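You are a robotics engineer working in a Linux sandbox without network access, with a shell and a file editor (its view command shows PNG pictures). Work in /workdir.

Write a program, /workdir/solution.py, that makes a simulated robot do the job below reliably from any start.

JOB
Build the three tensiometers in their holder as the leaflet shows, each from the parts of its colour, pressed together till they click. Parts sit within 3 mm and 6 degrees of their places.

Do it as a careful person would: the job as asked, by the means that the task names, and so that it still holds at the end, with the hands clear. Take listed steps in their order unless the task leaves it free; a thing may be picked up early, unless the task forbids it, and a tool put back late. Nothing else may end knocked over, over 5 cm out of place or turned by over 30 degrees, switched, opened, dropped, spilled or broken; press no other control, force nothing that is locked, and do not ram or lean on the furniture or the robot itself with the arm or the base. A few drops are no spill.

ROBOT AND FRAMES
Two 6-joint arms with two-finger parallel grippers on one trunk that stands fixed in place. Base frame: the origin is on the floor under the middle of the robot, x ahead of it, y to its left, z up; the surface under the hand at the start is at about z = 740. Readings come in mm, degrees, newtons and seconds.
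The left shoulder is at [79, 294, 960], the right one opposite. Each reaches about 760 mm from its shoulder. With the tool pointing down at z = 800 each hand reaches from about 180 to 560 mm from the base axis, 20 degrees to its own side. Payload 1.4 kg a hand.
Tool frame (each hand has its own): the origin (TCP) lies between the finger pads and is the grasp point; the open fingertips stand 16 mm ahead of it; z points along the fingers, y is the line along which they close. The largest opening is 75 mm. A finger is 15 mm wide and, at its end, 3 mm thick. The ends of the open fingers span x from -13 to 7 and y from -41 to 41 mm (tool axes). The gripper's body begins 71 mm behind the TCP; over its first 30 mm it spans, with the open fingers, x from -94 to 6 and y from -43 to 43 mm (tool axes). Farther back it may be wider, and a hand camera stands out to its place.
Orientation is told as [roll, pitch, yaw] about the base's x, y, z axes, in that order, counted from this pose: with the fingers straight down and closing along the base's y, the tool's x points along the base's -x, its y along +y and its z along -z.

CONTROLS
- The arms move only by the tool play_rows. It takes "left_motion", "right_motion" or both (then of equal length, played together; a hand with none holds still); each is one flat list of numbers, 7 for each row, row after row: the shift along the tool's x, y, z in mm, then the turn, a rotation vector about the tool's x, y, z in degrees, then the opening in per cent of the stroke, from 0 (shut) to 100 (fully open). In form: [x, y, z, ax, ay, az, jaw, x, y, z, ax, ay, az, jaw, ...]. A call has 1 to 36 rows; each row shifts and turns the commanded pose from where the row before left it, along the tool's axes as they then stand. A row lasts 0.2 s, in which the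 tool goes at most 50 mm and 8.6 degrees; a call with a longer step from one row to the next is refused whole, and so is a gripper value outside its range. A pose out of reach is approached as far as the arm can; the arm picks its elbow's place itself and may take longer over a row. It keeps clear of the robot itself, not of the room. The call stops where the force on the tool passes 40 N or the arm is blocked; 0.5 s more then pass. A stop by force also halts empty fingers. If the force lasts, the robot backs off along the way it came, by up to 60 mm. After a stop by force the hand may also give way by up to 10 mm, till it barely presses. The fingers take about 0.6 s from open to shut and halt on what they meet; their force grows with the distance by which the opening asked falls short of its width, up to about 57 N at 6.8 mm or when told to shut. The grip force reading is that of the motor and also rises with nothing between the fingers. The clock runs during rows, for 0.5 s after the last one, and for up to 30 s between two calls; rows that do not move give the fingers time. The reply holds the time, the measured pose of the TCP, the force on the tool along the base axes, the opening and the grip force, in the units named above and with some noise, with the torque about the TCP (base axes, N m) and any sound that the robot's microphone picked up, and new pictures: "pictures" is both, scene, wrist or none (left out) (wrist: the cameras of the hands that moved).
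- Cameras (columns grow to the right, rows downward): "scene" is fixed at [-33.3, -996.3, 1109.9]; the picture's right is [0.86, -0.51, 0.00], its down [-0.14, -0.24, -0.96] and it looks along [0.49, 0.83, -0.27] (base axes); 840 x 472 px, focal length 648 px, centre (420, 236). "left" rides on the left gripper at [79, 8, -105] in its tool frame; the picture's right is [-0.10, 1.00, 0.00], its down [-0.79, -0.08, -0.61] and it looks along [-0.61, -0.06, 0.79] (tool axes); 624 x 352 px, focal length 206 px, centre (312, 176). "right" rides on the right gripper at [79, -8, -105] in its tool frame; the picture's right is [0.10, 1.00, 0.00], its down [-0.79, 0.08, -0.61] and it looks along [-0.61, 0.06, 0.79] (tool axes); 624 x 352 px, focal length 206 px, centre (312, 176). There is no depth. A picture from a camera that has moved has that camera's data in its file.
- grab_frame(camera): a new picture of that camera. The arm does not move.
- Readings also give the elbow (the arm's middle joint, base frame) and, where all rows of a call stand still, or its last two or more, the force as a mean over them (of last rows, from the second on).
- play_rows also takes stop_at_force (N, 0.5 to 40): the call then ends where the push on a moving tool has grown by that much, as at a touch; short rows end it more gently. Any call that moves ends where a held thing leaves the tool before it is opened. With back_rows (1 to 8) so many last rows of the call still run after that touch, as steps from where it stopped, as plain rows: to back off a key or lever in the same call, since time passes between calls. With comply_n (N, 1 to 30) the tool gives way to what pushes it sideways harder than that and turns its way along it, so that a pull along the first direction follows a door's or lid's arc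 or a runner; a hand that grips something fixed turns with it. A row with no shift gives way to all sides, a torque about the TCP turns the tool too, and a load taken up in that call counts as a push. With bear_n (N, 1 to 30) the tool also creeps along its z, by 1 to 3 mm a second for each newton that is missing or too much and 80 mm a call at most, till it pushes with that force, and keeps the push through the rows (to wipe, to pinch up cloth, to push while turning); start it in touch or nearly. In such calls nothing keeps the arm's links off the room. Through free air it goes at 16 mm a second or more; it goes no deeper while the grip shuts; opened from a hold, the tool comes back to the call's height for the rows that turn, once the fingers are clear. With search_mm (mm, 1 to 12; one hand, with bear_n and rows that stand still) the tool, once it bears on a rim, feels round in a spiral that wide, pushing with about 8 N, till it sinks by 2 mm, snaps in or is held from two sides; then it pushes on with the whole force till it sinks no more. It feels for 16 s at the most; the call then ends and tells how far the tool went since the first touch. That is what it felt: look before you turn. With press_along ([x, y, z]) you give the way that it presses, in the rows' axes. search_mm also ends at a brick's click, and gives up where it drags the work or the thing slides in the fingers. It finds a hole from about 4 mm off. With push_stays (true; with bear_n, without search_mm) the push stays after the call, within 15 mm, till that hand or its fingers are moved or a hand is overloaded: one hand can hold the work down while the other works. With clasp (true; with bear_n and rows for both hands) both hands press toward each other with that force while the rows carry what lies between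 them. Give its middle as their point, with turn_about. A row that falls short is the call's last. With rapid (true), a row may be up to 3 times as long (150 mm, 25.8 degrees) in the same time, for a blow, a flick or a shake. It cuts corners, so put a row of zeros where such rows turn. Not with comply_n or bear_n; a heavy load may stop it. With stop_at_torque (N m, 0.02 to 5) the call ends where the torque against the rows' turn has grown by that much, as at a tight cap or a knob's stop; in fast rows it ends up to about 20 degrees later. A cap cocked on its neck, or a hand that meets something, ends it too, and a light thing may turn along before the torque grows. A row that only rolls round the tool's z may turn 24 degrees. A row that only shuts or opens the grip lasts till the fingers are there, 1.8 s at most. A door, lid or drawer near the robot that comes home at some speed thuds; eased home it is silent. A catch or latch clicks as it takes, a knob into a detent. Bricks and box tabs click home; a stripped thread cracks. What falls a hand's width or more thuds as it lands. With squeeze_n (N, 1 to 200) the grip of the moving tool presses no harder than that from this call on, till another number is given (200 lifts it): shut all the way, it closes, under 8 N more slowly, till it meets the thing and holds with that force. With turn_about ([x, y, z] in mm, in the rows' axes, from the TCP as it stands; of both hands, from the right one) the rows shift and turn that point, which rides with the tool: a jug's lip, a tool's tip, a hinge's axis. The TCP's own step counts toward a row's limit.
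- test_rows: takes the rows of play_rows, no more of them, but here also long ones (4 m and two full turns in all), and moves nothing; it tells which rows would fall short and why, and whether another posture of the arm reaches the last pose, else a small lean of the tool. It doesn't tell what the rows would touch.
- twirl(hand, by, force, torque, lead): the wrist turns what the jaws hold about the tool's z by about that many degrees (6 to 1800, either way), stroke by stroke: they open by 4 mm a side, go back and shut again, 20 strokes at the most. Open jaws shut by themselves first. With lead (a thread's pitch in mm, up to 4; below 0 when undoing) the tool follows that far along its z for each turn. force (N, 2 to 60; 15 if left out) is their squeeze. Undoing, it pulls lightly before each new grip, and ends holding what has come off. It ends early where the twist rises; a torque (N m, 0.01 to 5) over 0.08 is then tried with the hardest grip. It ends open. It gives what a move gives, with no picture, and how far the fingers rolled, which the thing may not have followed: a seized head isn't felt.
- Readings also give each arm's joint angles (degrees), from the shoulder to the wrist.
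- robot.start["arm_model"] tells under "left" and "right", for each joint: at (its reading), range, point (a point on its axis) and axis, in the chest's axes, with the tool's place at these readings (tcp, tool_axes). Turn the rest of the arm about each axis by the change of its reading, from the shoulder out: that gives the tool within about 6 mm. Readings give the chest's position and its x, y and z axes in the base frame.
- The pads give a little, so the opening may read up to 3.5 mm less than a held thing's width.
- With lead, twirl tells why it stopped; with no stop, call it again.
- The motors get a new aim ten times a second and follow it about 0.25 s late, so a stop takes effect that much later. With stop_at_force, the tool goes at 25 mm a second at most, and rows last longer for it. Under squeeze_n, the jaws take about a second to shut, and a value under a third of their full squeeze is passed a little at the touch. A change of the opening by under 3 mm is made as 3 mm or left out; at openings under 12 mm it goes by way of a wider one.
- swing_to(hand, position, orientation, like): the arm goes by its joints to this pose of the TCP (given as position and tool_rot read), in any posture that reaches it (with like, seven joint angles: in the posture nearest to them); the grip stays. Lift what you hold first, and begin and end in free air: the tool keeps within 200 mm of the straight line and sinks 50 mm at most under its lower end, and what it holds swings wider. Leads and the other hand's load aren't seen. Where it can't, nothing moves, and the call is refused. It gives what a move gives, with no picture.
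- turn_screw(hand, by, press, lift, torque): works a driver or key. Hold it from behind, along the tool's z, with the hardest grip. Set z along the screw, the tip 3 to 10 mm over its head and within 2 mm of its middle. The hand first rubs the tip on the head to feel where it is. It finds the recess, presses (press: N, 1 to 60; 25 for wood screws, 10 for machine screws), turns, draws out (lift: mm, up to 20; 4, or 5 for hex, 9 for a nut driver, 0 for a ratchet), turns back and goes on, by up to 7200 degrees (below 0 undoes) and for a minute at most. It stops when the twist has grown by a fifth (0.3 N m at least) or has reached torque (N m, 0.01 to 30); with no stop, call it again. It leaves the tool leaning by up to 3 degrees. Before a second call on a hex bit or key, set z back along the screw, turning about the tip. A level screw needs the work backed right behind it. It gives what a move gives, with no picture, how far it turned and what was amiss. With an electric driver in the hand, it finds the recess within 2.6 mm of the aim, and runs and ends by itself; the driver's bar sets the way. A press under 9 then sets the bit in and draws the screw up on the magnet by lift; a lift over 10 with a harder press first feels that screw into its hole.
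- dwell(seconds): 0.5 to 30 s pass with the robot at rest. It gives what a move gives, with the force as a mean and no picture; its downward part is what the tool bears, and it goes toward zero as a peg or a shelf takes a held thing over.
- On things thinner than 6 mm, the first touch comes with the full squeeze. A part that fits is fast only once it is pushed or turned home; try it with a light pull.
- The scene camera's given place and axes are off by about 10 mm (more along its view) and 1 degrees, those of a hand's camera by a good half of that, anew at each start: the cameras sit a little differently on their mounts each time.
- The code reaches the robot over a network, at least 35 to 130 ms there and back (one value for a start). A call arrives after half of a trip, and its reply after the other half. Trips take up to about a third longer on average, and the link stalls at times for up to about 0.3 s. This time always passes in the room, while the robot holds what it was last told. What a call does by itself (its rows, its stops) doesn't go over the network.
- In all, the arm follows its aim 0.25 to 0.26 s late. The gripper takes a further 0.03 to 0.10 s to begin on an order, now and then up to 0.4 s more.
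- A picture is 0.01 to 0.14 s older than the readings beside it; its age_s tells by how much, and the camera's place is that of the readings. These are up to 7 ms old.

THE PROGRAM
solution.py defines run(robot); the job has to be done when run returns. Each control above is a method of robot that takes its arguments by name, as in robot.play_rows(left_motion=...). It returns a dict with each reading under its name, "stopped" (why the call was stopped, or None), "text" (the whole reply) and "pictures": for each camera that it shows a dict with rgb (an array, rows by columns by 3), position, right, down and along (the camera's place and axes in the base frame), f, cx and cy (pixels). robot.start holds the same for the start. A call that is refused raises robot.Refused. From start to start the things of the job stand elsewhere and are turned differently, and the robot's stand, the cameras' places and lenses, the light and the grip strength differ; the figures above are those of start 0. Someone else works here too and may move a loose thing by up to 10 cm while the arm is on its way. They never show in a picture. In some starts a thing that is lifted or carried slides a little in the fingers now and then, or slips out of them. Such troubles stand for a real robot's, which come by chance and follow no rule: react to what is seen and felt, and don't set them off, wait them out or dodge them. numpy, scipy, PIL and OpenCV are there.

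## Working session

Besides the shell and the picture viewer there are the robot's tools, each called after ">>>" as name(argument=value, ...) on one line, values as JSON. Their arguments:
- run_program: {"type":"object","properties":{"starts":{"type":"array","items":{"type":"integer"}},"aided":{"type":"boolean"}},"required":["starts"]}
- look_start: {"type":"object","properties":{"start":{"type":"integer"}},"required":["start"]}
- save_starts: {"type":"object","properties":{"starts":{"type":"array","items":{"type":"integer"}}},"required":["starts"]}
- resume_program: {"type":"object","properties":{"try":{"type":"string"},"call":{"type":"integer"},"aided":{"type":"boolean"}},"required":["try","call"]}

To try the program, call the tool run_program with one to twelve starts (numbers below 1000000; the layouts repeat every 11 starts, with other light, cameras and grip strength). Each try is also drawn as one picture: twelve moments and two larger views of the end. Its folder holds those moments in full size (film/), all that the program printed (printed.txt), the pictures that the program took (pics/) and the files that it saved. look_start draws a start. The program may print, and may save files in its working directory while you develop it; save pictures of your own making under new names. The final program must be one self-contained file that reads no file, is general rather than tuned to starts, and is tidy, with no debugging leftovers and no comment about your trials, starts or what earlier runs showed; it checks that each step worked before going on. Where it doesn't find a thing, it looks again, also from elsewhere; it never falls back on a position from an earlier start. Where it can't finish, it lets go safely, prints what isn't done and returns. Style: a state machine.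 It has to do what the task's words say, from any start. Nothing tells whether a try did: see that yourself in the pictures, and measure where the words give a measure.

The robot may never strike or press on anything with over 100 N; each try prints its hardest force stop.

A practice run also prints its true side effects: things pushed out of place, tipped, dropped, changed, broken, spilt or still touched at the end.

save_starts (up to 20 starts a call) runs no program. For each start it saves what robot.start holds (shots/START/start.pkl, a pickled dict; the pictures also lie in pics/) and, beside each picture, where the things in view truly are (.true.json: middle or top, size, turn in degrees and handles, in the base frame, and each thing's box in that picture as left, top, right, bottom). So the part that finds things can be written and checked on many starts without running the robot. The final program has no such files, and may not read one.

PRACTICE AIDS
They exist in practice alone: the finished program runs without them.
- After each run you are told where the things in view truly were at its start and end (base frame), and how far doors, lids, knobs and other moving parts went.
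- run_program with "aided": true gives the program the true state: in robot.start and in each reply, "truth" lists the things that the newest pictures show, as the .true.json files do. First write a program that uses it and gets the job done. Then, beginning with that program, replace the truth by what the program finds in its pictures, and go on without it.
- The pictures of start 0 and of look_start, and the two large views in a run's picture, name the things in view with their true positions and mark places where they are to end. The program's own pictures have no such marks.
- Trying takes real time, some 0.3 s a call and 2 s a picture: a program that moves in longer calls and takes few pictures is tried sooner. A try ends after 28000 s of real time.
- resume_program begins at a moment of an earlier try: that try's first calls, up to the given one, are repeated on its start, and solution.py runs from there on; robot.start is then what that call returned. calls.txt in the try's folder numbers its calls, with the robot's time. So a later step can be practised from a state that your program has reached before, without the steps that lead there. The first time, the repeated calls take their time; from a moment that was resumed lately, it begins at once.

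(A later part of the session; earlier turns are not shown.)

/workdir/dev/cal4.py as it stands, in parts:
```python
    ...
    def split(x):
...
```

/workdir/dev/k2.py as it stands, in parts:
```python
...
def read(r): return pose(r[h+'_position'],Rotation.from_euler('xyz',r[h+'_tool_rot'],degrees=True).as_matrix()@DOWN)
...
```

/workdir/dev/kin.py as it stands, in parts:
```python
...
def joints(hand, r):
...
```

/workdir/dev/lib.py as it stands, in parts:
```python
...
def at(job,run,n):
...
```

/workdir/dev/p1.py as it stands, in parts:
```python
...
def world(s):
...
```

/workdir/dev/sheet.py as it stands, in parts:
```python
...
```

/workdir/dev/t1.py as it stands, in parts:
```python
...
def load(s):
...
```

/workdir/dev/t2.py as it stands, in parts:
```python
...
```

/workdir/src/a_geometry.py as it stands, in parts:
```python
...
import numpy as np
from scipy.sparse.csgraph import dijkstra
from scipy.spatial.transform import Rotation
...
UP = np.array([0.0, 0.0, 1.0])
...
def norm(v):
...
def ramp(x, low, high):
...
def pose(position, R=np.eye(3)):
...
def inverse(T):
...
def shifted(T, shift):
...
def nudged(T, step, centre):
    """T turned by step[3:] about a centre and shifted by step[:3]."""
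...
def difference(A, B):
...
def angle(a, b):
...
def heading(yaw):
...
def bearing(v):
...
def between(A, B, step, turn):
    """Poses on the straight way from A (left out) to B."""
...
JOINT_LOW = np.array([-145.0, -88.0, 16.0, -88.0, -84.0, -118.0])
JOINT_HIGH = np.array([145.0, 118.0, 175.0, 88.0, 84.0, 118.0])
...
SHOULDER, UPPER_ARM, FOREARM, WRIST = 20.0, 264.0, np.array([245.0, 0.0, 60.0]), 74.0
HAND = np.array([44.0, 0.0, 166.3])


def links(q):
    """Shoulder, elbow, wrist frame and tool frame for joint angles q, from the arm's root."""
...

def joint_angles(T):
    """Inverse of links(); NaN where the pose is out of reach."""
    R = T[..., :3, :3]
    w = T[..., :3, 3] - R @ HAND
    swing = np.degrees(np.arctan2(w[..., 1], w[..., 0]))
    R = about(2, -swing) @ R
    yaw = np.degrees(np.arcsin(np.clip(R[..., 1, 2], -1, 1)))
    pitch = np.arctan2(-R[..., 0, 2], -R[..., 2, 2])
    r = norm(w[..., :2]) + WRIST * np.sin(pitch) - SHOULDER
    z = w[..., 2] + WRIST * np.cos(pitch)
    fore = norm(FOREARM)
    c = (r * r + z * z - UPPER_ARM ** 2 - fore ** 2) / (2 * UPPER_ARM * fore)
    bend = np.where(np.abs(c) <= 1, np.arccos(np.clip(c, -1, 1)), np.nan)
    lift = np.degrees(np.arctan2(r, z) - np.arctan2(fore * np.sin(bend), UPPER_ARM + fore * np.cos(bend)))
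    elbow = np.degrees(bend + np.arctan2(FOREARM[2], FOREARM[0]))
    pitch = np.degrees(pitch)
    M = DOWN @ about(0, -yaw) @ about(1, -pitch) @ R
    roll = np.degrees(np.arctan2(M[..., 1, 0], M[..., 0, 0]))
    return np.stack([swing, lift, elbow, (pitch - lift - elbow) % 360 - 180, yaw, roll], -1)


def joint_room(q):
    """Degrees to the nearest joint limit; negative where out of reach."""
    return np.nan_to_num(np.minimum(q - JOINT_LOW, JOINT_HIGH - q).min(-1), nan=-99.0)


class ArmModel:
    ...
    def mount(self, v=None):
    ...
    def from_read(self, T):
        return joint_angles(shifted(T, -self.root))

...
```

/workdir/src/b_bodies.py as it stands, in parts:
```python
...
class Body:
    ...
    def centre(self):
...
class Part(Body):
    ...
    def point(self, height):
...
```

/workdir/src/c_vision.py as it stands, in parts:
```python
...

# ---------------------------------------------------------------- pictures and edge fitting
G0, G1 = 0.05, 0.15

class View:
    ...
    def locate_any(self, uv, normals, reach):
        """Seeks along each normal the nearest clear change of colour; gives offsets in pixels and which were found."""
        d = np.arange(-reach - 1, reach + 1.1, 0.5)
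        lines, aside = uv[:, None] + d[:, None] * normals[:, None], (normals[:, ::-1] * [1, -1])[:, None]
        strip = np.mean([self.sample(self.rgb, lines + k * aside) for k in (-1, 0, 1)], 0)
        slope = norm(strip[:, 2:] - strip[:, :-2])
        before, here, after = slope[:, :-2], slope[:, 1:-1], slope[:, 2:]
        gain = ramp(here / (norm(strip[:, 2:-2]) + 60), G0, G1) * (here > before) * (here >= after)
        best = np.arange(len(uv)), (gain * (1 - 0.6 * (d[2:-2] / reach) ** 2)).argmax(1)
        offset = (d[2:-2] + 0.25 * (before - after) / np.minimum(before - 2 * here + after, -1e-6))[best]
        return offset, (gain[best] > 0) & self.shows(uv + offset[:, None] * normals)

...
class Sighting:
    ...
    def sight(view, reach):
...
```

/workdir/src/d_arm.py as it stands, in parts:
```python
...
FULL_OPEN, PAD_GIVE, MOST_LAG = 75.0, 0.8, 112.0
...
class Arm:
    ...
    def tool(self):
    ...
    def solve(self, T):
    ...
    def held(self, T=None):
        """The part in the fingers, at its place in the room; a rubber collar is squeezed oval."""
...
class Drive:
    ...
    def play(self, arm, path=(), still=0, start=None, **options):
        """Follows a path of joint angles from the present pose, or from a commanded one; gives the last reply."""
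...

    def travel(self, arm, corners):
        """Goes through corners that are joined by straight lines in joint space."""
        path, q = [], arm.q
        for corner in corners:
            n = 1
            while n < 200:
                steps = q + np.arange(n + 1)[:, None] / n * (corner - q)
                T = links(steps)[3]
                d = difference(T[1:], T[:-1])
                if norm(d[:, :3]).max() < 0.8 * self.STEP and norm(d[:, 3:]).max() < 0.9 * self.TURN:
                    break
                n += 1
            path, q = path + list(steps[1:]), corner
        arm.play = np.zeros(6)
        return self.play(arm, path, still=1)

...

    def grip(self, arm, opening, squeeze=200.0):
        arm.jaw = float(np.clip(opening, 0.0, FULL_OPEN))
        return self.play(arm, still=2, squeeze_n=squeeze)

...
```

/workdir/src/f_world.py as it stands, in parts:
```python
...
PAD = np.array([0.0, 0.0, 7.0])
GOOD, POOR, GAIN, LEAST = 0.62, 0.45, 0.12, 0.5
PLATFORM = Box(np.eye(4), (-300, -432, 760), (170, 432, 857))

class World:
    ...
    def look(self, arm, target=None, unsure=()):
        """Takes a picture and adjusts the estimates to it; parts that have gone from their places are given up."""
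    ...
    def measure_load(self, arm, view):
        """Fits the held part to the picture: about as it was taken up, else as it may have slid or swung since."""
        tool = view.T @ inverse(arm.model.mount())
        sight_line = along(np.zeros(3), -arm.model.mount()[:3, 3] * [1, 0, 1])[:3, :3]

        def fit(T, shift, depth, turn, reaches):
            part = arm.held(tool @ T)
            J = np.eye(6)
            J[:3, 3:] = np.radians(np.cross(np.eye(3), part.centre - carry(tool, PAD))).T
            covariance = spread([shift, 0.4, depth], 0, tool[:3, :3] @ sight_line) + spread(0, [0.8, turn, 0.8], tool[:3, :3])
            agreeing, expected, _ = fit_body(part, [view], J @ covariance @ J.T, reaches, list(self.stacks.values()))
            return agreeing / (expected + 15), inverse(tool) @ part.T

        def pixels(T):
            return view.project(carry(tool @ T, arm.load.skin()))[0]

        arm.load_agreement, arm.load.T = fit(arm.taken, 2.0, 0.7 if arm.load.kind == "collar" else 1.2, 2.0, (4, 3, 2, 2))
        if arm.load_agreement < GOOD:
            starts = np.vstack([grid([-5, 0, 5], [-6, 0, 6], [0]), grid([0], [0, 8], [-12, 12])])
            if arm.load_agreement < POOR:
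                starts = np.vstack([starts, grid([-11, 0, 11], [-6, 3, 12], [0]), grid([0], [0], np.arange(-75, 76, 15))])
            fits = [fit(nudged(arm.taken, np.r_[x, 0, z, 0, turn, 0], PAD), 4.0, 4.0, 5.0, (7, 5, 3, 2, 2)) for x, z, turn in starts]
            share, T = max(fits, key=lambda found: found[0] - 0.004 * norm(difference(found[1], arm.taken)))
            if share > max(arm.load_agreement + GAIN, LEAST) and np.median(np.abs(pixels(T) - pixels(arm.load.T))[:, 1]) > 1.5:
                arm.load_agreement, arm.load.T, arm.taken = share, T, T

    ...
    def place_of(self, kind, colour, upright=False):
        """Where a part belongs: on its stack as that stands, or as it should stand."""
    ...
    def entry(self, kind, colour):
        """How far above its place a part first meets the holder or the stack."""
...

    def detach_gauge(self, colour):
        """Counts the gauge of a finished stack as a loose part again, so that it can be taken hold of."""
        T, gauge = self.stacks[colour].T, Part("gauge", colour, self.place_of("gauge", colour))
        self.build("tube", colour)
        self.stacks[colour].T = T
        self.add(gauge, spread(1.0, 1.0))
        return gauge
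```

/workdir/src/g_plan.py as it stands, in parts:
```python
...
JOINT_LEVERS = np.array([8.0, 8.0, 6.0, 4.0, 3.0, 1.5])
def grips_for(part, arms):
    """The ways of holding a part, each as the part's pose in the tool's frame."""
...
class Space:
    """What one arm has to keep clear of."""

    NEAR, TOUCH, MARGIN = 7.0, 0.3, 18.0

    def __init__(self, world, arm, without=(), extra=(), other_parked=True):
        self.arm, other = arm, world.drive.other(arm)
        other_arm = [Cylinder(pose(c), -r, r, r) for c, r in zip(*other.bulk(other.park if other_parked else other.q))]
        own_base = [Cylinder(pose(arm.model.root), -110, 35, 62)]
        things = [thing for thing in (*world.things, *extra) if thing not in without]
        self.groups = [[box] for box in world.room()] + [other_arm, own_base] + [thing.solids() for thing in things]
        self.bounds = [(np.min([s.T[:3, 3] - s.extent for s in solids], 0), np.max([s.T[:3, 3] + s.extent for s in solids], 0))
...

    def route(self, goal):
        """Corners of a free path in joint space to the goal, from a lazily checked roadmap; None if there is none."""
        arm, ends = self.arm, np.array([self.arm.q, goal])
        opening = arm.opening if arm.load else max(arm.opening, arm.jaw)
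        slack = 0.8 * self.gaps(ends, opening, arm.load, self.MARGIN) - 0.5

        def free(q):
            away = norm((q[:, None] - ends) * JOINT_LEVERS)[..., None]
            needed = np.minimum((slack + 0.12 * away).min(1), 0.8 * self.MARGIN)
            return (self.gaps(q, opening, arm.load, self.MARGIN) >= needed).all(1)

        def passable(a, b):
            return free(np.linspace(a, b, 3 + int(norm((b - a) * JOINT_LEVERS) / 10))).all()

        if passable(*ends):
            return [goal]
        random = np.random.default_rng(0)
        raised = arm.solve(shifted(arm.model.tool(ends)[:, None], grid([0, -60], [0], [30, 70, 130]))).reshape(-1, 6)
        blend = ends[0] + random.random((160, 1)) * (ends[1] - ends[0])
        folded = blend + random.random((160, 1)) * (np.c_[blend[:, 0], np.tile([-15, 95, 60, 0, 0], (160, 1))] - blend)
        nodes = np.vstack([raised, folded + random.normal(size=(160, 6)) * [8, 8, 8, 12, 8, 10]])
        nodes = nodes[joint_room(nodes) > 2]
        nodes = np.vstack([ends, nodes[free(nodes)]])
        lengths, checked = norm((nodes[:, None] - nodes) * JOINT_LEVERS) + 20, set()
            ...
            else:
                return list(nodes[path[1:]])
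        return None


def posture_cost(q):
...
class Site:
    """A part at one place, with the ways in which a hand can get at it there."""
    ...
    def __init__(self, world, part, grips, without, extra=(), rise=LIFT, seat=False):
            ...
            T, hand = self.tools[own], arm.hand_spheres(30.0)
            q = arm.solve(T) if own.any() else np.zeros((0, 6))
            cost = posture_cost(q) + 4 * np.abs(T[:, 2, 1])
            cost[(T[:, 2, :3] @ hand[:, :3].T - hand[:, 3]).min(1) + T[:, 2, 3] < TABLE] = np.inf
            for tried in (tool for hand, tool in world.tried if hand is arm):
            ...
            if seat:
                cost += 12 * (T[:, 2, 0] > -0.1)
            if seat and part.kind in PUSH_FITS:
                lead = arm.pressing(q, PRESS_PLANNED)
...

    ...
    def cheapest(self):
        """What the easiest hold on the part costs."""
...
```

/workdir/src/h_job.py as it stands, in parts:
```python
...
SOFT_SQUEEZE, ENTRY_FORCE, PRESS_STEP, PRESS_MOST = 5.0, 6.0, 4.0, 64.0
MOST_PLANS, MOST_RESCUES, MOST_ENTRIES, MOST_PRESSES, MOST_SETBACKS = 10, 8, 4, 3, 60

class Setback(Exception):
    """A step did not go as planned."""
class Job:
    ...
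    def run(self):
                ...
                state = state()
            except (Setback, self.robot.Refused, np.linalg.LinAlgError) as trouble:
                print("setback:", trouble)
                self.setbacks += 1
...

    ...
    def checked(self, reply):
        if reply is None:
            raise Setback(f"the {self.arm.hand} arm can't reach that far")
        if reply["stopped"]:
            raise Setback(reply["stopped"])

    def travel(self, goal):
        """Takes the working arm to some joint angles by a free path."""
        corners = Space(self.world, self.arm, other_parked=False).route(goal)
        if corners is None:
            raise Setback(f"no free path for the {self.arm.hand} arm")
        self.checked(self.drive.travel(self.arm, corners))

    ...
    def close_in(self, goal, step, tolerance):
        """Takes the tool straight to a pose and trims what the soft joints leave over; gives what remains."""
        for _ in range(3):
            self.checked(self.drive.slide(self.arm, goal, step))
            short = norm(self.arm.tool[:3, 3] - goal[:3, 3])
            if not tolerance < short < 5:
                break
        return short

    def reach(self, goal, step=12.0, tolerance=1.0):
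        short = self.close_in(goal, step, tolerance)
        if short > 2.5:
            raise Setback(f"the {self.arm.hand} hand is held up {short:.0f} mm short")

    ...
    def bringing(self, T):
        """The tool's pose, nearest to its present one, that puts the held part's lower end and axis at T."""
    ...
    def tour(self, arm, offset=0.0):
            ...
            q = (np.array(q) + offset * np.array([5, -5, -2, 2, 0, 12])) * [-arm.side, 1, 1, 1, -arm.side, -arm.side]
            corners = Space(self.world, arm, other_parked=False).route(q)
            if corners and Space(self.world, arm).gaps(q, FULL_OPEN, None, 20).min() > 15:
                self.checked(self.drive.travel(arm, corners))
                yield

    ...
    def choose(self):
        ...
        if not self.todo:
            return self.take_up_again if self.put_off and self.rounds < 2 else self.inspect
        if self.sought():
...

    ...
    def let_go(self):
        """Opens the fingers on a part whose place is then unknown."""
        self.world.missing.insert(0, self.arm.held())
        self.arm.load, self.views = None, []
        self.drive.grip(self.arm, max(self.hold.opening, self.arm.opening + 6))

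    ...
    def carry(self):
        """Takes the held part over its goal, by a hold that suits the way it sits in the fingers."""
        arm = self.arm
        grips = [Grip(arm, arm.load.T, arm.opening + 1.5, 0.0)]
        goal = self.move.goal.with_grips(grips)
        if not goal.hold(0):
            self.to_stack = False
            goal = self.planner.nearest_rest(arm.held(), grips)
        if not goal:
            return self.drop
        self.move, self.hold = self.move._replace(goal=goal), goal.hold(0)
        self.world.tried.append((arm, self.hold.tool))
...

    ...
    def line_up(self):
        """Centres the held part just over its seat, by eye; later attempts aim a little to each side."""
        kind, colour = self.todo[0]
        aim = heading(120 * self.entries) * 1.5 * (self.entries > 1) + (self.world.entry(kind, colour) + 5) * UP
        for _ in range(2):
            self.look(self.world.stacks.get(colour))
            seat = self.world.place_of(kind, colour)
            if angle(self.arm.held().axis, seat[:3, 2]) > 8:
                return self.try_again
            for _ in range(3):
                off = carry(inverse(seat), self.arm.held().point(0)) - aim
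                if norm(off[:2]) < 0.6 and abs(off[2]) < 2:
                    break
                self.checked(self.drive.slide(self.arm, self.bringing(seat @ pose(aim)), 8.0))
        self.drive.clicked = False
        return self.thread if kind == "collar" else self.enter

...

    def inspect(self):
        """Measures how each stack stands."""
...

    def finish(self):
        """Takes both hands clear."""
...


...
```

```bash
cd /workdir; cat src/e_finding.py; cat dev/dbg.py; cat dev/rep.sh
```

```text
from d_arm import *  #DEV


# ---------------------------------------------------------------- finding things in the pictures

COARSE_TO_FINE = (8, 6, 4, 3, 2, 2)
LEVEL = spread([6.0, 6.0, 0.1], [0.05, 0.05, 4.0])


def mark_blobs(view, colour):
    mask = ((view.maps[colour] > 0.5) & (view.hidden == 0)).astype(np.uint8)
    _, _, stats, centres = cv2.connectedComponentsWithStats(cv2.morphologyEx(mask, cv2.MORPH_CLOSE, np.ones((5, 5))))
    largest = 1 + np.argsort(-stats[1:, cv2.CC_STAT_AREA])[:14]
    return view.on_plane(centres[largest[stats[largest, cv2.CC_STAT_AREA] > 25]], TABLE + Holder.MARK[2])


def sight_holder(view):
    """Finds the holder in one picture by its three colour marks, however far off the camera's pose is."""
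    guesses = []
    for g, o, b in itertools.product(*(mark_blobs(view, c) for c in COLOURS)):
        misfit = abs(norm(g - b) - 190) / 2 + norm(g + b - 2 * o)
        if misfit < 45 and g[1] > b[1] and norm(o - view.eye) < 700:
            R = about(2, bearing(g - b) - 90)
            guesses.append((misfit, pose((g + o + b) / 3 - R @ Holder.MARK, R)))
    best = (0.5, None)
    for _, T in sorted(guesses, key=lambda guess: guess[0])[:3]:
        for shift in (0, -9, 9):
            holder = Holder(T @ pose([shift, 0, 0]))
            agreeing, expected, _ = fit_body(holder, [view], spread(14.0, 3.5), (10, *COARSE_TO_FINE))
            if expected > 80 and agreeing / expected > best[0]:
                best = (agreeing / expected, Sighting.of(view, holder, (), 2))
        if best[0] > 0.7:
            break
    return best[1]


def vote(views, images, xs, ys, z):
    """The mean of the pictures' maps over a level grid."""
    points, total, count = grid(xs, ys, [z]), 0.0, 0.5
    for view, (image, weight) in zip(views, images):
        total = total + view.read_at(image * weight, points)[0]
        count = count + view.read_at(weight, points)[0]
    return (total / count).reshape(len(xs), len(ys)).astype(np.float32)


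def peaks(votes, xs, ys, blur, least):
    smooth = cv2.GaussianBlur(votes, (0, 0), blur)
    i, j = np.nonzero((smooth == cv2.dilate(smooth, np.ones((7, 7)))) & (smooth > least))
    order = np.argsort(-smooth[i, j])
    return np.c_[xs[i], ys[j], np.full(len(i), TABLE)][order]


def find_racks(views, bench, known):
    """The wooden boards, by their colour on the plane of their tops."""
    xs, ys = np.arange(bench[0], bench[1], 4.0), np.arange(bench[2], bench[3], 4.0)
    wood = vote(views, [(v.maps[WOOD], v.telling(WOOD)) for v in views], xs, ys, TABLE + BOARD) - 0.45
    box = np.zeros((81, 81), np.float32)
    box[23:58, 12:69] = 1 / (35 * 57)
    yaws = np.arange(-90, 90, 5.0)
    kernels = [cv2.warpAffine(box, cv2.getRotationMatrix2D((40, 40), yaw, 1), (81, 81)) for yaw in yaws]
    scores = np.array([cv2.filter2D(wood, -1, kernel, borderType=cv2.BORDER_CONSTANT) for kernel in kernels])
    racks = []
    while len(racks) < 2 and scores.max() > 0.12:
        k, i, j = np.unravel_index(scores.argmax(), scores.shape)
        scores[:, np.hypot(*np.meshgrid(xs - xs[i], ys - ys[j], indexing="ij")) < 140] = -1
        fits = []
        for turn, with_block in ((0, False), (0, True), (180, True)):
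            rack = Rack(pose([xs[i], ys[j], TABLE], about(2, yaws[k] + turn)), with_block)
            near = sorted(views, key=lambda v: norm(v.eye - rack.centre))[:8]
            agreeing, expected, _ = fit_body(rack, near, 2 * LEVEL, (10, *COARSE_TO_FINE), known)
            fits.append((agreeing / (expected + 20), rack))
        racks.append(max(fits, key=lambda fit: fit[0])[1])
    return racks


def find_leaflet(views, bench, known):
    """The leaflet, by the bright lower margin of its sheet over the darker bench."""
    xs, ys = np.arange(bench[0] + 150, bench[1], 3.0), np.arange(bench[2], bench[3], 3.0)
    bright = vote(views, [(np.clip(-v.maps[DARK], -0.3, 1), 1.0 - v.hidden) for v in views], xs, ys, TABLE + 4)
    edge = np.zeros((151, 151), np.float32)
    edge[70:75, 5:146], edge[75:79, 5:146] = -1 / 5, 1 / 4
    yaws = np.arange(-45, 46, 1.5)
    kernels = [cv2.warpAffine(edge, cv2.getRotationMatrix2D((75, 75), yaw, 1), (151, 151)) for yaw in yaws]
    scores = np.array([cv2.filter2D(bright, -1, kernel, borderType=cv2.BORDER_CONSTANT) for kernel in kernels])
    best = (0.3, None)
    for _ in range(4):
        k, i, j = np.unravel_index(scores.argmax(), scores.shape)
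        scores[:, np.hypot(*np.meshgrid(xs - xs[i], (ys - ys[j]) / 3, indexing="ij")) < 15] = -1e3
        leaflet = Leaflet(pose([xs[i], ys[j], TABLE], about(2, yaws[k])))
        agreeing, expected, _ = fit_body(leaflet, views, spread([8, 25, 0.1], [0.05, 0.3, 3]), (14, 10, 6, 4, 3), known)
        if agreeing / (expected + 20) > best[0]:
            best = (agreeing / (expected + 20), leaflet)
        if best[0] > 0.5:
            break
    return best[1]


def template(surface, colour):
    """Weights for a part's paint map, its white map and a constant, and what a perfect match would score."""
    paint, white, glass = (np.float32(surface == s) for s in (colour, WHITE, GLASS))
    rim = cv2.dilate(np.float32(surface != NOTHING), np.ones((5, 5))) * (surface == NOTHING)
    weights = np.dstack([1.6 * paint - white - 0.5 * glass - 0.6 * rim, 0.8 * white, 0.25 * glass - 0.6 * paint - 0.15 * white])
    return weights.astype(np.float32), paint


def evidence(view, colour, depth, telling):
    weight = telling * (view.depth > depth - 12)
    return np.dstack([view.maps[colour] * weight, view.maps[WHITE] * weight, weight])


def support(part, views, tellings):
    """How well a part's outline explains the pictures: its score and the most that it could score."""
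    score = most = 0.0
    for view, telling in zip(views, tellings):
        drawn = view.render(part, 2)
        if drawn:
            (x0, y0, x1, y1), depth, surface = drawn
            window = np.s_[y0:y1, x0:x1]
            weight = telling[window] * (view.depth[window] > np.where(np.isfinite(depth), depth, depth.min()) - 4)
            weights, perfect = template(surface, part.colour)
            maps = np.dstack([view.maps[part.colour][window], view.maps[WHITE][window], np.ones_like(weight)])
            score += ((weights * maps).sum(2) * weight).sum()
            most += (perfect * weight).sum()
    return score, most


def floors_near(place, known):
    """Heights of the level surfaces on which a part may rest near a place."""
    boxes = [box for thing in known if isinstance(thing, (Holder, Rack)) for box in thing.solids() if box.half[0] > 6]
    return sorted({TABLE} | {round(box.T[2, 3] + box.half[2]) for box in boxes
                             if box.distance(np.r_[place[:2], box.T[2, 3]]) < 25})


def guesses_near(seed, floors, part, views, images):
    """The best resting poses of a part round a place, by sliding its outline over the pictures."""
    shifts = grid(np.arange(-24, 25, 2), np.arange(-24, 25, 2), np.array(floors) - TABLE)
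    found = []
    for tilt in RESTING_TILTS[part.kind]:
        for yaw in np.arange(0, 360, 20) if 0 < tilt < 180 else [0]:
            guess, total = part.resting(seed, tilt, yaw), 0.0
            for view, image in zip(views, images):
                drawn = view.render(guess, 2, clip=False)
                if drawn:
                    (x0, y0, x1, y1), _, surface = drawn
                    moved = np.clip(view.project(guess.centre + shifts)[0] - view.project(guess.centre)[0], -70, 70)
                    r = int(np.abs(moved).max()) + 1
                    size, centre = (x1 - x0 + 2 * r, y1 - y0 + 2 * r), ((x0 + x1 - 1) / 2, (y0 + y1 - 1) / 2)
                    scores = cv2.matchTemplate(cv2.getRectSubPix(image, size, centre), template(surface, part.colour)[0],
                                               cv2.TM_CCORR)
                    total = total + view.sample(scores, moved[None] + r)[0]
            found.append((np.max(total), guess.at(shifted(guess.T, shifts[np.argmax(total)]))))
    return [guess for _, guess in sorted(found, key=lambda f: -f[0])[:2]], max(f[0] for f in found)


def settle(part, known):
    """Snaps a part onto a resting pose that it is close to; gives the uncertainty of its pose."""
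    tilt = min(RESTING_TILTS[part.kind], key=lambda t: abs(t - part.tilt))
    rests = [part.resting(np.r_[part.centre[:2], z], tilt, bearing(part.axis)) for z in floors_near(part.centre, known)]
    rest = min(rests, key=lambda option: norm(option.centre - part.centre))
    if abs(tilt - part.tilt) > 7 or norm(rest.centre - part.centre) > 3.5:
        return spread(2.0, 4.0)
    part.T = rest.T
    return spread([2.0, 2.0, 0.35], [0.25, 0.25, 0.01] if tilt in (0, 180) else [1.0, 1.0, 4.0])


def refine(part, views, known):
    """Fits a guess to the edges in the pictures; gives the share of them that agree."""
    fit_body(part, views, spread(5.0, 4.0 if part.tilt < 1 else 11.0), (6, 5, 4, 3, 2), known)
    agreeing, expected, _ = fit_body(part, views, settle(part, known), (3, 2), known)
    return agreeing / (expected + 10)


def find_parts(views, bench, wanted, known):
    """Looks for the wanted parts where their colour is not yet accounted for; gives those found."""
    xs, ys = np.arange(bench[0], min(bench[1], 850), 5.0), np.arange(bench[2], bench[3], 5.0)
    wanted, found = list(wanted), []
    for colour in sorted({part.colour for part in wanted}):
        progress = True
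        while progress and any(part.colour == colour for part in wanted):
            tellings = [view.telling(colour) for view in views]
            images = [(view.maps[colour], telling) for view, telling in zip(views, tellings)]
            votes = np.max([vote(views, images, xs, ys, TABLE + z) for z in (10, 24, 55)], 0)
            kinds = {part.kind: part for part in wanted if part.colour == colour}
            seeds = list(peaks(ramp(votes, 0.35, 0.8), xs, ys, 1.8, 0.08)[:len(kinds) + 6])
            if list(kinds) == ["gauge"]:
                dials = vote(views, [(v.maps[WHITE], v.telling(WHITE)) for v in views], xs, ys, TABLE + 38)
                seeds += list(peaks(dials, xs, ys, 3.0, 0.2)[:4])
            matches = [m for seed in seeds for m in matches_near(seed, kinds.values(), views, tellings, known + found)]
            progress = False
            for _, part in sorted(matches, key=lambda match: -match[0]):
                sought = [p for p in wanted if (p.kind, p.colour) == (part.kind, colour)]
                score, most = support(part, views, [view.telling(colour) for view in views])
                if sought and score > 0.35 * most + 30 and not any(overlap(part, other) for other in found):
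                    wanted.remove(sought[0])
                    found.append(part)
                    progress = True
                    for view in views:
                        view.paint([part])
    return found


def matches_near(seed, kinds, views, tellings, known):
    """Scored poses of those kinds of part that fit the pictures near a place."""
    colour, around = next(iter(kinds)).colour, seed + grid([-15, 0, 15], [-15, 0, 15], [12, 45])
    worth = [view.read_at(telling, around, 12)[0].mean() / norm(view.eye - seed) ** 2
             for view, telling in zip(views, tellings)]
    order = [k for k in np.argsort(worth)[::-1][:7] if worth[k] > 0]
    views, tellings = [views[k] for k in order], [tellings[k] for k in order]
    images = [evidence(v, colour, v.project(seed + 20 * UP)[1], t) for v, t in zip(views[:4], tellings)]
    options = [guesses_near(seed, floors_near(seed, known), part, views, images) for part in kinds] if views else []
    matches = []
    for guesses, score in options:
        if score < max(20, 0.7 * max(option[1] for option in options)):
            continue
        flipped = guesses[0].at(pose(2 * guesses[0].centre - guesses[0].T[:3, 3], guesses[0].T[:3, :3] @ DOWN))
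        for part in guesses + [flipped] * (60 < flipped.tilt < 120):
            share = refine(part, views, known)
            score, most = support(part, views, tellings)
            if share > 0.35 and score > 0.35 * most:
                matches.append((score * (0.5 + share), part))
    return matches


def overlap(part, other):
    return min(solid.distance(part.centre[None])[0] for solid in other.solids()) < 0.4 * min(part.radius, part.length / 2)
"""development hooks: logs, annotated pictures, checkpoints"""
import pickle,time,os,sys,types,traceback,numpy as np,cv2
np.set_printoptions(precision=1,suppress=True,linewidth=200)
def wrap(G):
    M=types.ModuleType('sol'); M.__dict__.update(G); sys.modules['sol']=M
    for k,v in G.items():
        if isinstance(v,type) and v.__module__==G.get('__name__') or k in('Grip','Hold','Transfer'): v.__module__='sol'
    Job,World,Drive,Sighting,carry,norm=(G[k] for k in 'Job World Drive Sighting carry norm'.split())
    S=dict(calls=0,look=0,t0=time.time(),truth=None,clock=0)
    class R:
        def __init__(s,r): s.r=r; s.start=r.start; s.Refused=r.Refused
        def play_rows(s,**k):
            r=s.r.play_rows(**k); S['calls']+=1; S['clock']=r['clock']
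            if r.get('truth'): S['truth']=r['truth']
            h='left' if 'left_motion' in k else 'right'
            with open('log.txt','a') as f: print(S['calls'],'%.1f'%r['clock'],h,len(k[h+'_motion'])//7,r[h+'_position'],r[h+'_tool_rot'],'w',r[h+'_width'],'g',r[h+'_grasp_force'],'F',r[h+'_contact_force'],r.get('heard') or '',r['stopped'] or '',file=f)
            if r.get('heard') and 'snap' not in str(r['heard']): print('   HEARD',r['heard'])
            return r
    def lean(T):
        a=T[:3,2]; return 'end' if abs(a[1])>.9 else '%d'%round(np.degrees(np.arctan2(-a[0],-a[2])))
    def jtrace(job,state):
        n=state.__name__; x=''
        if n=='approach':
            m=job.move; h=-(m.grip.T[:3,3]-[0,0,7])@m.grip.T[:3,2]
            x='%s at %s t%.0f %s lean %s h%.0f cost %.1f open %.0f -> %s'%(m.part,m.part.centre.round(),m.part.tilt,m.grip.arm.hand,lean(m.grip.T),h,m.cost,m.pick.opening,'STACK' if job.to_stack else '%s t%.0f'%(m.goal.part.centre.round(),m.goal.part.tilt))
        if n=='search': x=[str(p) for p in job.world.missing]
        if n=='carry': x='w %.1f'%job.arm.opening
        print('[%d %.0fs r%.0f] %s'%(S['calls'],S['clock'],time.time()-S['t0'],n),x,flush=True)
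        if n in('choose','inspect'):
            r,v=job.robot,job.views; job.robot=job.drive.robot=None; job.views=[]; m=job.move; job.move=None
            pickle.dump((job,n,S['calls'],S['look']),open('ck_%04d.pkl'%S['calls'],'wb')); job.robot=job.drive.robot=r; job.views=v; job.move=m
    def wtrace(w,view,arm,target):
        S['look']+=1; k=2
        im=cv2.resize(view.rgb.astype(np.uint8),None,fx=k,fy=k,interpolation=cv2.INTER_CUBIC)
        bodies=w.things+([arm.held()] if arm.load else [])
        hid=view.hidden.copy(); view.mask()
        for b in bodies:
            s=Sighting.of(view,b,bodies,2)
            if s is None: continue
            for u,e in zip(view.project(carry(b.T,s.points))[0],s.errors()):
                x,y=np.rint((u+.5)*k-.5).astype(int); im[y:y+2,x:x+2]=(255,0,255) if abs(e)<1 else (255,255,0)
        view.hidden=hid
        cv2.imwrite('L%03d.jpg'%S['look'],im[::-1,::-1,::-1],[1,88])
        x='   look %d'%S['look']
        if target is not None: x+=' target %s'%(w.edge_counts.get(target),)+' c %s'%target.centre+' t%.1f'%target.tilt
        if arm.load:
            d=G['difference'](arm.load.T,arm.taken); x+=' load %.2f d %s lean %s'%(arm.load_agreement,d[[0,1,2,4]],lean(arm.load.T))
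        print(x,flush=True)
    slide=Drive.slide
    def slide2(d,arm,goal,*a,**k):
        e0=G['difference'](goal,arm.tool); r=slide(d,arm,goal,*a,**k)
        if os.path.exists('/tmp/verbose'): print('      slide',e0,'left',G['difference'](goal,arm.tool),'F',arm.force)
        if S['calls']>int(open('/tmp/stop').read()): raise SystemError('stop')
        return r
    Drive.slide=slide2
    ml=World.measure_load
    def ml2(w,arm,view):
        rec=dict(rgb=view.rgb.astype(np.uint8),f=view.f,c=view.c,given=view.given,hand=arm.hand,values=arm.model.values.copy(),opening=arm.opening,other=view.other_arm,light=view.light,
                 taken=arm.taken.copy(),kind=arm.load.kind,colour=arm.load.colour,stacks=[(s.colour,s.T,s.sections) for s in w.stacks.values()],first=arm.load.__dict__.setdefault('first',arm.taken.copy()),n=S['look']+1)
        ml(w,arm,view); rec['result']=arm.load.T.copy(); pickle.dump(rec,open('load_%03d.pkl'%rec['n'],'wb'))
    World.measure_load=ml2
    Job.trace=jtrace; World.trace=wtrace
    def run(robot):
        job=Job(R(robot)); first=None
        if robot.start['clock']>1:
            old,n,S['calls'],S['look']=pickle.load(open(open('/tmp/resume').read().strip(),'rb'))
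            for p in old.world.things+old.world.missing:
                if isinstance(p,G['Part']) and not hasattr(p,'scale'): p.scale=np.ones(3)
            for k,v in old.__dict__.items():
                if k!='robot' and not (k=='searches' and isinstance(v,int)): job.__dict__[k]=v
            job.world.__dict__.setdefault('tried',[])
            job.drive.robot=job.robot; job.drive.note(robot.start)
            job.survey=getattr(job,n)
        try:
            if os.path.exists('/tmp/exp.py'): exec(open('/tmp/exp.py').read(),dict(G,job=job,S=S))
            else: job.run()
        except Exception: traceback.print_exc(file=sys.stdout)
        print('END real %.0f calls %d'%(time.time()-S['t0'],S['calls']))
    return run
#!/bin/bash
# compact report of a run
grep -v -E '^      push|^   look|^   check|^mount' $1/printed.txt | python3 -c "
import sys,re
out=''
for l in sys.stdin:
    l=l.rstrip(); m=re.match(r'\[(\d+) (\d+)s r(\d+)\] (\w+) ?(.*)',l)
    if not m: out+='\n  !! '+l[:170]+'\n'; continue
    n=m[4]
    if n=='approach': out+='\n[%s r%s] %s:'%(m[1],m[3],re.sub(r'\s+',' ',m[5]).replace('.]',']').replace('. ',' '))
    elif n in('choose','grasp'): pass
    elif n=='carry': out+=' '+m[5].replace(' ','')
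    else: out+=' '+n+(m[5] if n=='search' else '')
print(re.sub(r'\n+','\n',out).replace(' line_up enter press plumb leave',' OK').replace(' line_up enter leave',' OK').replace(' line_up thread leave',' OK'))
"
```

```bash
cd /workdir; cp -r src /tmp/src_ctx6; python - <<'EOF'
import re
def sub(f,a,b,n=1):
    s=open(f).read(); assert s.count(a)>=1,(f,a); 
    if n==1: assert s.count(a)==1,(f,a,s.count(a))
    open(f,'w').write(s.replace(a,b))
A,B,C,D,E,F,G,H=['src/%s.py'%n for n in 'a_geometry b_bodies c_vision d_arm e_finding f_world g_plan h_job'.split()]
# kinematics
sub(A,'''def joint_angles(T):
    """Inverse of links(); NaN where the pose is out of reach."""''','''def joint_angles(T, leeway=0.0):
    """Inverse of links(); NaN where the pose is out of reach."""''')
sub(A,"np.where(np.abs(c) <= 1, np.arccos","np.where(np.abs(c) <= 1 + leeway, np.arccos")
sub(A,"elbow = np.degrees(bend + np.arctan2(FOREARM[2], FOREARM[0]))","elbow = np.degrees(bend) + STRAIGHT")
sub(A,"HAND = np.array([44.0, 0.0, 166.3])","HAND = np.array([44.0, 0.0, 166.3])\nSTRAIGHT = np.degrees(np.arctan2(FOREARM[2], FOREARM[0]))")
sub(A,'''    """Degrees to the nearest joint limit; negative where out of reach."""
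    return np.nan_to_num(np.minimum(q - JOINT_LOW, JOINT_HIGH - q).min(-1), nan=-99.0)''',
'''    """Degrees to the nearest joint limit, where 3 mm of reach to spare count as one; negative where out of reach."""
    spare = (UPPER_ARM + norm(FOREARM)) * (1 - np.cos(np.radians(q[..., 2] - STRAIGHT) / 2))
    room = np.minimum(np.minimum(q - JOINT_LOW, JOINT_HIGH - q).min(-1), (spare - 6) / 3)
    return np.nan_to_num(room, nan=-99.0)''')
sub(A,"return joint_angles(shifted(T, -self.root))","return joint_angles(shifted(T, -self.root), leeway=np.inf)")
sub(A,"from scipy.sparse.csgraph import dijkstra","from scipy.ndimage import minimum_filter1d\nfrom scipy.sparse.csgraph import dijkstra")
# vision names
sub(C,"G0, G1 = 0.05, 0.15\n","")
sub(C,"+ 60), G0, G1)","+ 60), 0.05, 0.15)")
sub(C,"edge fitting\n\nclass View","edge fitting\n\nclass View")
sub(F,"GOOD, POOR, GAIN, LEAST = 0.62, 0.45, 0.12, 0.5\n","GOOD_FIT, FAIR_FIT, POOR_FIT, CLEARLY_BETTER = 0.62, 0.5, 0.45, 0.12\n")
sub(F,"< GOOD:","< GOOD_FIT:"); sub(F,"< POOR:","< POOR_FIT:")
sub(F,"max(arm.load_agreement + GAIN, LEAST) and np.median(np.abs(pixels(T) - pixels(arm.load.T))[:, 1]) > 1.5:",
      "max(arm.load_agreement + CLEARLY_BETTER, FAIR_FIT) \\\n                    and np.median(np.abs(pixels(T) - pixels(arm.load.T))[:, 1]) > 1.5:")
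s=open(F).read(); s=s[:s.index('\n    def detach_gauge')]; open(F,'w').write(s)
# drive
s=open(D).read()
a=s.index('    def travel(self'); b=s.index('    def grip(self')
s=s[:a]+'''    def travel(self, arm, path):
        """Follows a long path, after which nothing is known of the play in the joints."""
        arm.play = np.zeros(6)
        return self.play(arm, path, still=1)

    def slide(self, arm, goal, step=12.0):
        """Takes the tool straight toward a pose, as far as the arm reaches."""
        path = arm.solve(between(arm.tool, goal, step, 3.0))
        return self.play(arm, path[:np.cumprod(joint_room(path) >= -2).sum()], still=1)

'''+s[b:]
open(D,'w').write(s)
# planner
sub(G,"NEAR, TOUCH, MARGIN = 7.0, 0.3, 18.0","NEAR, TOUCH, MARGIN = 7.0, 0.3, 24.0")
sub(G,'''    def route(self, goal):
        """Corners of a free path in joint space to the goal, from a lazily checked roadmap; None if there is none."""
        arm, ends = self.arm, np.array([self.arm.q, goal])
        opening = arm.opening if arm.load else max(arm.opening, arm.jaw)
''','''    def route(self, goal):
        """A free path to the goal, as joint angles for each row: the nearer to a thing, the slower. None if there is none."""
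        arm = self.arm
        opening = arm.opening if arm.load else max(arm.opening, arm.jaw)
        corners = self.corners(goal, opening)
        if corners is None:
            return None
        q = np.vstack([np.linspace(a, b, 2 + int(norm((b - a) * JOINT_LEVERS) / 4)) for a, b in zip(corners, corners[1:])])
        gaps = minimum_filter1d(self.gaps(q, opening, arm.load, 70).min(1), 21)[1:]
        steps = difference(links(q[1:])[3], links(q[:-1])[3])
        shifts, turns = norm(steps[:, :3]), norm(steps[:, 3:])
        rows = np.cumsum(np.maximum((shifts + 2 * turns) / np.clip(0.55 * gaps, 10, 36), turns / 5.5))
        return np.vstack([q[1:][np.diff(np.floor(rows), prepend=0) > 0], goal])

    def corners(self, goal, opening):
        """The corners of a free path in joint space, from a lazily checked roadmap; None if there is none."""
        arm, ends = self.arm, np.array([self.arm.q, goal])
''')
sub(G,"            return [goal]\n","            return ends\n")
sub(G,"return list(nodes[path[1:]])","return nodes[path]")
sub(G,'''            cost = posture_cost(q) + 4 * np.abs(T[:, 2, 1])
''','''            cost = np.maximum(posture_cost(q), posture_cost(arm.solve(shifted(T, rise * UP)))) + 4 * np.abs(T[:, 2, 1])
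''')
sub(G,'''            q = arm.solve(T) if own.any() else np.zeros((0, 6))
''','''            q = arm.solve(T)
''')
sub(G,'''                cost += 12 * (T[:, 2, 0] > -0.1)
''','''                _, down, ahead = carry(inverse(T @ arm.model.mount()), [part.point(-10)])[:, 0].T
                cost += 12 * (T[:, 2, 0] > -0.1) + 5 * ramp(np.abs(down / ahead), 0.7, 0.9)
''')
# job
sub(H,'''        if reply is None:
            raise Setback(f"the {self.arm.hand} arm can't reach that far")
''','')
sub(H,'''        corners = Space(self.world, self.arm, other_parked=False).route(goal)
        if corners is None:
            raise Setback(f"no free path for the {self.arm.hand} arm")
        self.checked(self.drive.travel(self.arm, corners))''','''        path = Space(self.world, self.arm, other_parked=False).route(goal)
        if path is None:
            raise Setback(f"no free path for the {self.arm.hand} arm")
        self.checked(self.drive.travel(self.arm, path))''')
sub(H,'''            corners = Space(self.world, arm, other_parked=False).route(q)
            if corners and Space(self.world, arm).gaps(q, FULL_OPEN, None, 20).min() > 15:
                self.checked(self.drive.travel(arm, corners))''','''            path = Space(self.world, arm, other_parked=False).route(q)
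            if path is not None and Space(self.world, arm).gaps(q, FULL_OPEN, None, 20).min() > 15:
                self.checked(self.drive.travel(arm, path))''')
sub(H,'''        for _ in range(3):
            self.checked(self.drive.slide(self.arm, goal, step))
            short = norm(self.arm.tool[:3, 3] - goal[:3, 3])
            if not tolerance < short < 5:
                break
        return short
''','''        arm = self.arm
        self.checked(self.drive.slide(arm, goal, step))
        for trim in range(MOST_TRIMS):
            rest = difference(goal, arm.tool)
            if not tolerance + 0.2 * trim < norm(rest[:3]) < 8 or (arm.force[2] > 9 and rest[2] < 0):
                break
            self.checked(self.drive.slide(arm, nudged(arm.tool, TRIM_GAIN * rest, arm.tool[:3, 3]), step))
        return norm(goal[:3, 3] - arm.tool[:3, 3])
''')
sub(H,"if short > 2.5:","if short > tolerance + 2.2:")
sub(H,"MOST_PLANS, MOST_RESCUES, MOST_ENTRIES, MOST_PRESSES, MOST_SETBACKS = 10, 8, 4, 3, 60",
      "AIM_OFFSETS, TRIM_GAIN = (0.0, 0.0, 2.5, -2.5, 5.0, -5.0), 0.6\nMOST_PLANS, MOST_RESCUES, MOST_TRIMS, MOST_ENTRIES, MOST_PRESSES, MOST_SETBACKS = 10, 8, 6, len(AIM_OFFSETS), 3, 60")
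sub(H,'''        """Centres the held part just over its seat, by eye; later attempts aim a little to each side."""
        kind, colour = self.todo[0]
        aim = heading(120 * self.entries) * 1.5 * (self.entries > 1) + (self.world.entry(kind, colour) + 5) * UP
        for _ in range(2):
            self.look(self.world.stacks.get(colour))
            seat = self.world.place_of(kind, colour)
            if angle(self.arm.held().axis, seat[:3, 2]) > 8:
                return self.try_again
            for _ in range(3):
                off = carry(inverse(seat), self.arm.held().point(0)) - aim
                if norm(off[:2]) < 0.6 and abs(off[2]) < 2:
                    break
                self.checked(self.drive.slide(self.arm, self.bringing(seat @ pose(aim)), 8.0))
''','''        """Centres the held part just over its seat, by eye; later attempts aim off along the line of sight."""
        arm, (kind, colour) = self.arm, self.todo[0]
        for _ in range(2):
            self.look(self.world.stacks.get(colour))
            seat = self.world.place_of(kind, colour)
            if angle(arm.held().axis, seat[:3, 2]) > 8:
                return self.try_again
            aside = AIM_OFFSETS[self.entries % MOST_ENTRIES] * heading(bearing(arm.held().point(0) - self.views[0].eye))
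            aim = shifted(seat @ pose((self.world.entry(kind, colour) + 5) * UP), aside)
            for trim in range(MOST_TRIMS):
                rest = difference(self.bringing(aim), arm.tool)
                off = aim[:3, 3] - arm.held().point(0)
                if norm(off[:2]) < 0.6 + 0.1 * trim and abs(off[2]) < 2 + 0.3 * trim:
                    break
                gain = TRIM_GAIN if trim and norm(off) < 8 else 1.0
                self.checked(self.drive.slide(arm, nudged(arm.tool, gain * rest, arm.tool[:3, 3]), 8.0))
''')
sub(H,'''        self.world.missing.insert(0, self.arm.held())
''','''        self.world.missing.insert(0, self.arm.load.at(self.arm.held().T))
''')
sub(H,"except (Setback, self.robot.Refused, np.linalg.LinAlgError) as trouble:\n                print(\"setback:\", trouble)",
      "except Exception as trouble:\n                if isinstance(trouble, SystemError): raise  #DEV\n                if not isinstance(trouble, Setback): __import__('traceback').print_exc(file=sys.stdout)  #DEV\n                print(\"setback:\", trouble)")
s=open(H).read()
a=s.index('    def inspect(self'); b=s.index('    def finish(self')
s=s[:a]+s[b:]
s=s.replace("else self.inspect","else self.finish")
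open(H,'w').write(s)
EOF
ls /tmp/U*.pkl; cat dev/p1.py; cat dev/lib.py; ls runs | tail -12
```

```text
/tmp/U0.pkl
/tmp/U1.pkl
/tmp/U10.pkl
/tmp/U2.pkl
/tmp/U3.pkl
/tmp/U4.pkl
/tmp/U5.pkl
/tmp/U6.pkl
/tmp/U7.pkl
/tmp/U8.pkl
/tmp/U9.pkl
from t2 import *
from g_plan import *
PARK={'left':[0,-5,100,80,0,0],'right':[-25,-5,100,80,0,0]}
class FD:
    def __init__(s,arms): s.arms=arms
    def other(s,a): return s.arms[a is s.arms[0]]
def world(s):
    arms,V,truth,est,known,F=pickle.load(open(f'/tmp/U{s}.pkl','rb'))
    A=[]
    for h in SIDE:
        a=Arm(h); a.model=arms[h].model; a.opening=75.; a.q=a.park.copy(); A.append(a)
    w=World(FD(A)); w.holder=known[0]; w.fixtures=list(known); w.parts=list(F); w.missing=[]; w.bench=BENCH+np.repeat(w.holder.centre[:2],2)
    return w
def lean(g):
    a=g.T[:3,2]; return 'end' if abs(a[1])>.9 else '%d'%round(np.degrees(np.arctan2(-a[0],-a[2])))
def simulate(w,verbose=True):
    P=Planner(w); out=[]; ok=True
    todo=list(itertools.product(STEPS,COLOURS))
    while todo:
        kind,colour=todo[0]
        if 1:
            for attempt in range(12):
                parts=[p for p in w.parts if p.kind==kind and p.colour in (colour,BLACK)]; t=time.time()
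                m=P.rescue(todo); final=False; tag='R' if m else '*'
                if not m: m,final=P.fetch(parts,colour)
                if not m: out.append('FAIL %s %s t%d y%d'%(parts[0],parts[0].centre.round(),parts[0].tilt,bearing(parts[0].axis))); ok=False; w.remove(parts[0]); break
                a=m.grip.arm; k=m.goal.grips.index(m.grip) if 0 else [g is m.grip for g in m.goal.grips].index(True); h=m.goal.hold(k)
                r1=Space(w,a).route(a.solve(shifted(m.pick.tool,m.pick.way_out))); q0=a.q
                w.remove(m.part); a.q=a.solve(shifted(m.pick.tool,LIFT*UP)); a.load=m.part.at(m.grip.T); a.opening=m.grip.width
                r2=Space(w,a).route(a.solve(shifted(h.tool,m.goal.rise*UP))); a.load=None; a.q=q0; a.opening=75.
                (not final or m.cost>5 or not r1 or not r2) and out.append('%s%s%s %s%s c%.0f%s%s %.0fs'%('' if final else tag,COLOURS.get(m.part.colour,'k')[0],m.part.kind[:3],a.hand[0],lean(m.grip),m.cost,'' if r1 else ' NOROUTE1','' if r2 else ' NOROUTE2',time.time()-t))
                if final: break
                w.add(m.goal.part,np.eye(6))
            else: out.append('LOOP'); ok=False
            w.build(kind,colour); todo.pop(0)
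    return ok,out
if __name__=='__main__':
    for s in map(int,sys.argv[1:]): print(s,' | '.join(simulate(world(s))[1]),flush=True)
import sys,pickle,json,glob,os
sys.path.insert(0,'/workdir/dev')
G={'__name__':'solution'}
exec(open('/workdir/solution.py').read(),G)
globals().update({k:v for k,v in G.items() if k!='__name__'})
from sheet import sheet
def picture(path):
    p=json.load(open(path[:-4]+'.json')); p['rgb']=cv2.imread(path)[...,::-1]; return p
import re
def ck(run,n):
    fs=sorted(glob.glob(f'/workdir/runs/{run}/ck_*.pkl')); f=[x for x in fs if int(x[-8:-4])<=n][-1]
    return pickle.load(open(f,'rb'))[0]
def logpose(run,n):
    l=open(f'/workdir/runs/{run}/log.txt').read().split('\n')[n-1]; v=[json.loads(x) for x in re.findall(r'\[[^\]]*\]',l)]
    h=l.split()[2]; return h,{h+'_position':v[0],h+'_tool_rot':v[1],h+'_width':float(l.split(' w ')[1].split()[0]),h+'_contact_force':v[2]}
def at(job,run,n):
    h,r=logpose(run,n); arm=[a for a in job.drive.arms if a.hand==h][0]; arm.note(r); return arm
024_start3
025_start1
026_start1
027_start1
027_start3
028_start3
029_start33
029_start35
029_start37
029_start38
030_start35
031_start35
```

```bash
cd /workdir; sed -i 's/(not final or m.cost>5 or not r1 or not r2)/(not final or m.cost>6 or r1 is None or r2 is None)/; s/if r1 else/if r1 is not None else/; s/if r2 else/if r2 is not None else/' dev/p1.py; cd dev; (timeout 560 python p1.py 0 1 2 3 4 5 > /tmp/pa.txt 2>&1 &); timeout 560 python p1.py 6 7 8 9 10 > /tmp/pb.txt 2>&1; sleep 20; cat /tmp/pa.txt /tmp/pb.txt
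```

```text
0 Rkcol r38 c1 5s | Rkcol r38 c1 1s | *gsha r-60 c3 9s | gtub r90 c10 1s
1 Rogau r30 c0 11s | otub r90 c6 2s
2 Rotub r120 c2 10s | bsha r68 c7 2s | FAIL green tube [ 674. -333.  752.] t89 y-97 | *ggau r-128 c3 8s
3 Rbtub rend c3 8s
4 Rkcol r38 c1 4s | *gsha l-120 c3 9s | *btub r-45 c2 8s
5 *btub r-45 c2 6s
6 Rogau r45 c0 11s | Rbgau r45 c0 8s | *ocup r90 c1 7s | gsha l90 c6 1s | bsha r90 c8 1s | gtub r68 c6 1s | *otub r128 c1 6s
7 Rkcol l38 c2 3s | *bcup l97 c1 7s | *gsha l-53 c3 11s | *btub rend c3 9s
8 Rkcol r38 c1 3s | *gsha l128 c2 10s | *otub r-38 c2 6s
9 kcol r-60 c14 1s | *gtub r120 c2 7s
10 ocup r68 c6 1s | bcup l75 c10 1s | bsha r75 c8 2s | *kcol r7 c1 1s | *gtub r-45 c2 7s | otub r90 c9 0s | btub r75 c7 0s
```

```bash
cd /workdir/dev; cat > p7.py <<'EOF'
from p1 import *
import g_plan
for s in range(11):
    w=world(s); row=[]
    for p in w.parts:
        if max(norm((p.centre-a.model.root)[:2]) for a in w.drive.arms)<540: continue
        if min(norm((p.centre-a.model.root)[:2]) for a in w.drive.arms)<540: continue
        grips=grips_for(p,w.drive.arms); site=Site(w,p,grips,[p])
        c=site.cheapest()
        hs=[(h.cost+grips[k].cost,k,h) for k,h in site.holds.items() if h]
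        if hs:
            _,k,h=min(hs,key=lambda r:r[0]); q=grips[k].arm.solve(h.tool)
            row.append('%s %s t%d c%.1f q3 %.0f room %.0f'%(p,p.centre.round(),p.tilt,c,q[2],joint_room(q)))
        else: row.append('%s %s t%d NONE %d'%(p,p.centre.round(),p.tilt,np.isfinite(site.rough).sum()))
    print(s,row)
EOF
python p7.py
```

```text
0 ['green gauge [ 616. -457.  769.] t0 c0.1 q3 72 room 20', 'green tube [ 511. -600.  752.] t89 c0.7 q3 67 room 16', 'drip collar [604.  81. 745.] t0 c0.7 q3 73 room 20', 'drip collar [590. -38. 745.] t0 c0.9 q3 63 room 13', 'drip collar [ 601. -128.  745.] t0 c0.7 q3 79 room 25']
1 ['green tube [ 569. -489.  753.] t89 c1.2 q3 68 room 17']
2 ['green tube [ 674. -333.  752.] t89 NONE 14', 'orange shaft [593.  68. 807.] t0 c0.0 q3 79 room 25', 'orange tube [ 630. -260.  752.] t89 c2.0 q3 73 room 20', 'blue shaft [629. 141. 827.] t0 c0.0 q3 65 room 15']
3 ['blue tube [ 594. -190.  752.] t89 c2.6 q3 76 room 23']
4 ['drip collar [ 602. -108.  745.] t0 c0.7 q3 78 room 24']
5 []
6 ['orange shaft [619.  65. 806.] t0 c0.0 q3 75 room 22', 'orange gauge [ 654. -325.  757.] t0 c0.0 q3 79 room 25', 'orange tube [ 497. -704.  753.] t90 c0.6 q3 75 room 22', 'blue shaft [641. 144. 827.] t0 c0.0 q3 83 room 28', 'blue gauge [ 647. -181.  757.] t0 c0.0 q3 76 room 23']
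7 ['green shaft [603.  86. 751.] t93 c1.0 q3 68 room 17', 'drip collar [595.  12. 745.] t0 c1.7 q3 57 room 10']
8 ['orange shaft [623. 279. 806.] t0 c0.0 q3 77 room 23', 'orange cup [579.  39. 778.] t0 c0.0 q3 71 room 19', 'drip collar [589. -55. 745.] t0 c0.8 q3 72 room 20', 'drip collar [ 633. -376.  745.] t0 c0.7 q3 76 room 23']
9 ['green cup [577.  69. 778.] t0 c0.1 q3 77 room 23', 'orange gauge [ 516. -632.  757.] t0 c0.0 q3 80 room 26']
10 ['green cup [655.  69. 778.] t0 c0.0 q3 71 room 19', 'green tube [ 660. -493.  752.] t89 c1.0 q3 65 room 15', 'orange tube [ 660. -364.  752.] t89 c2.7 q3 68 room 17']
```

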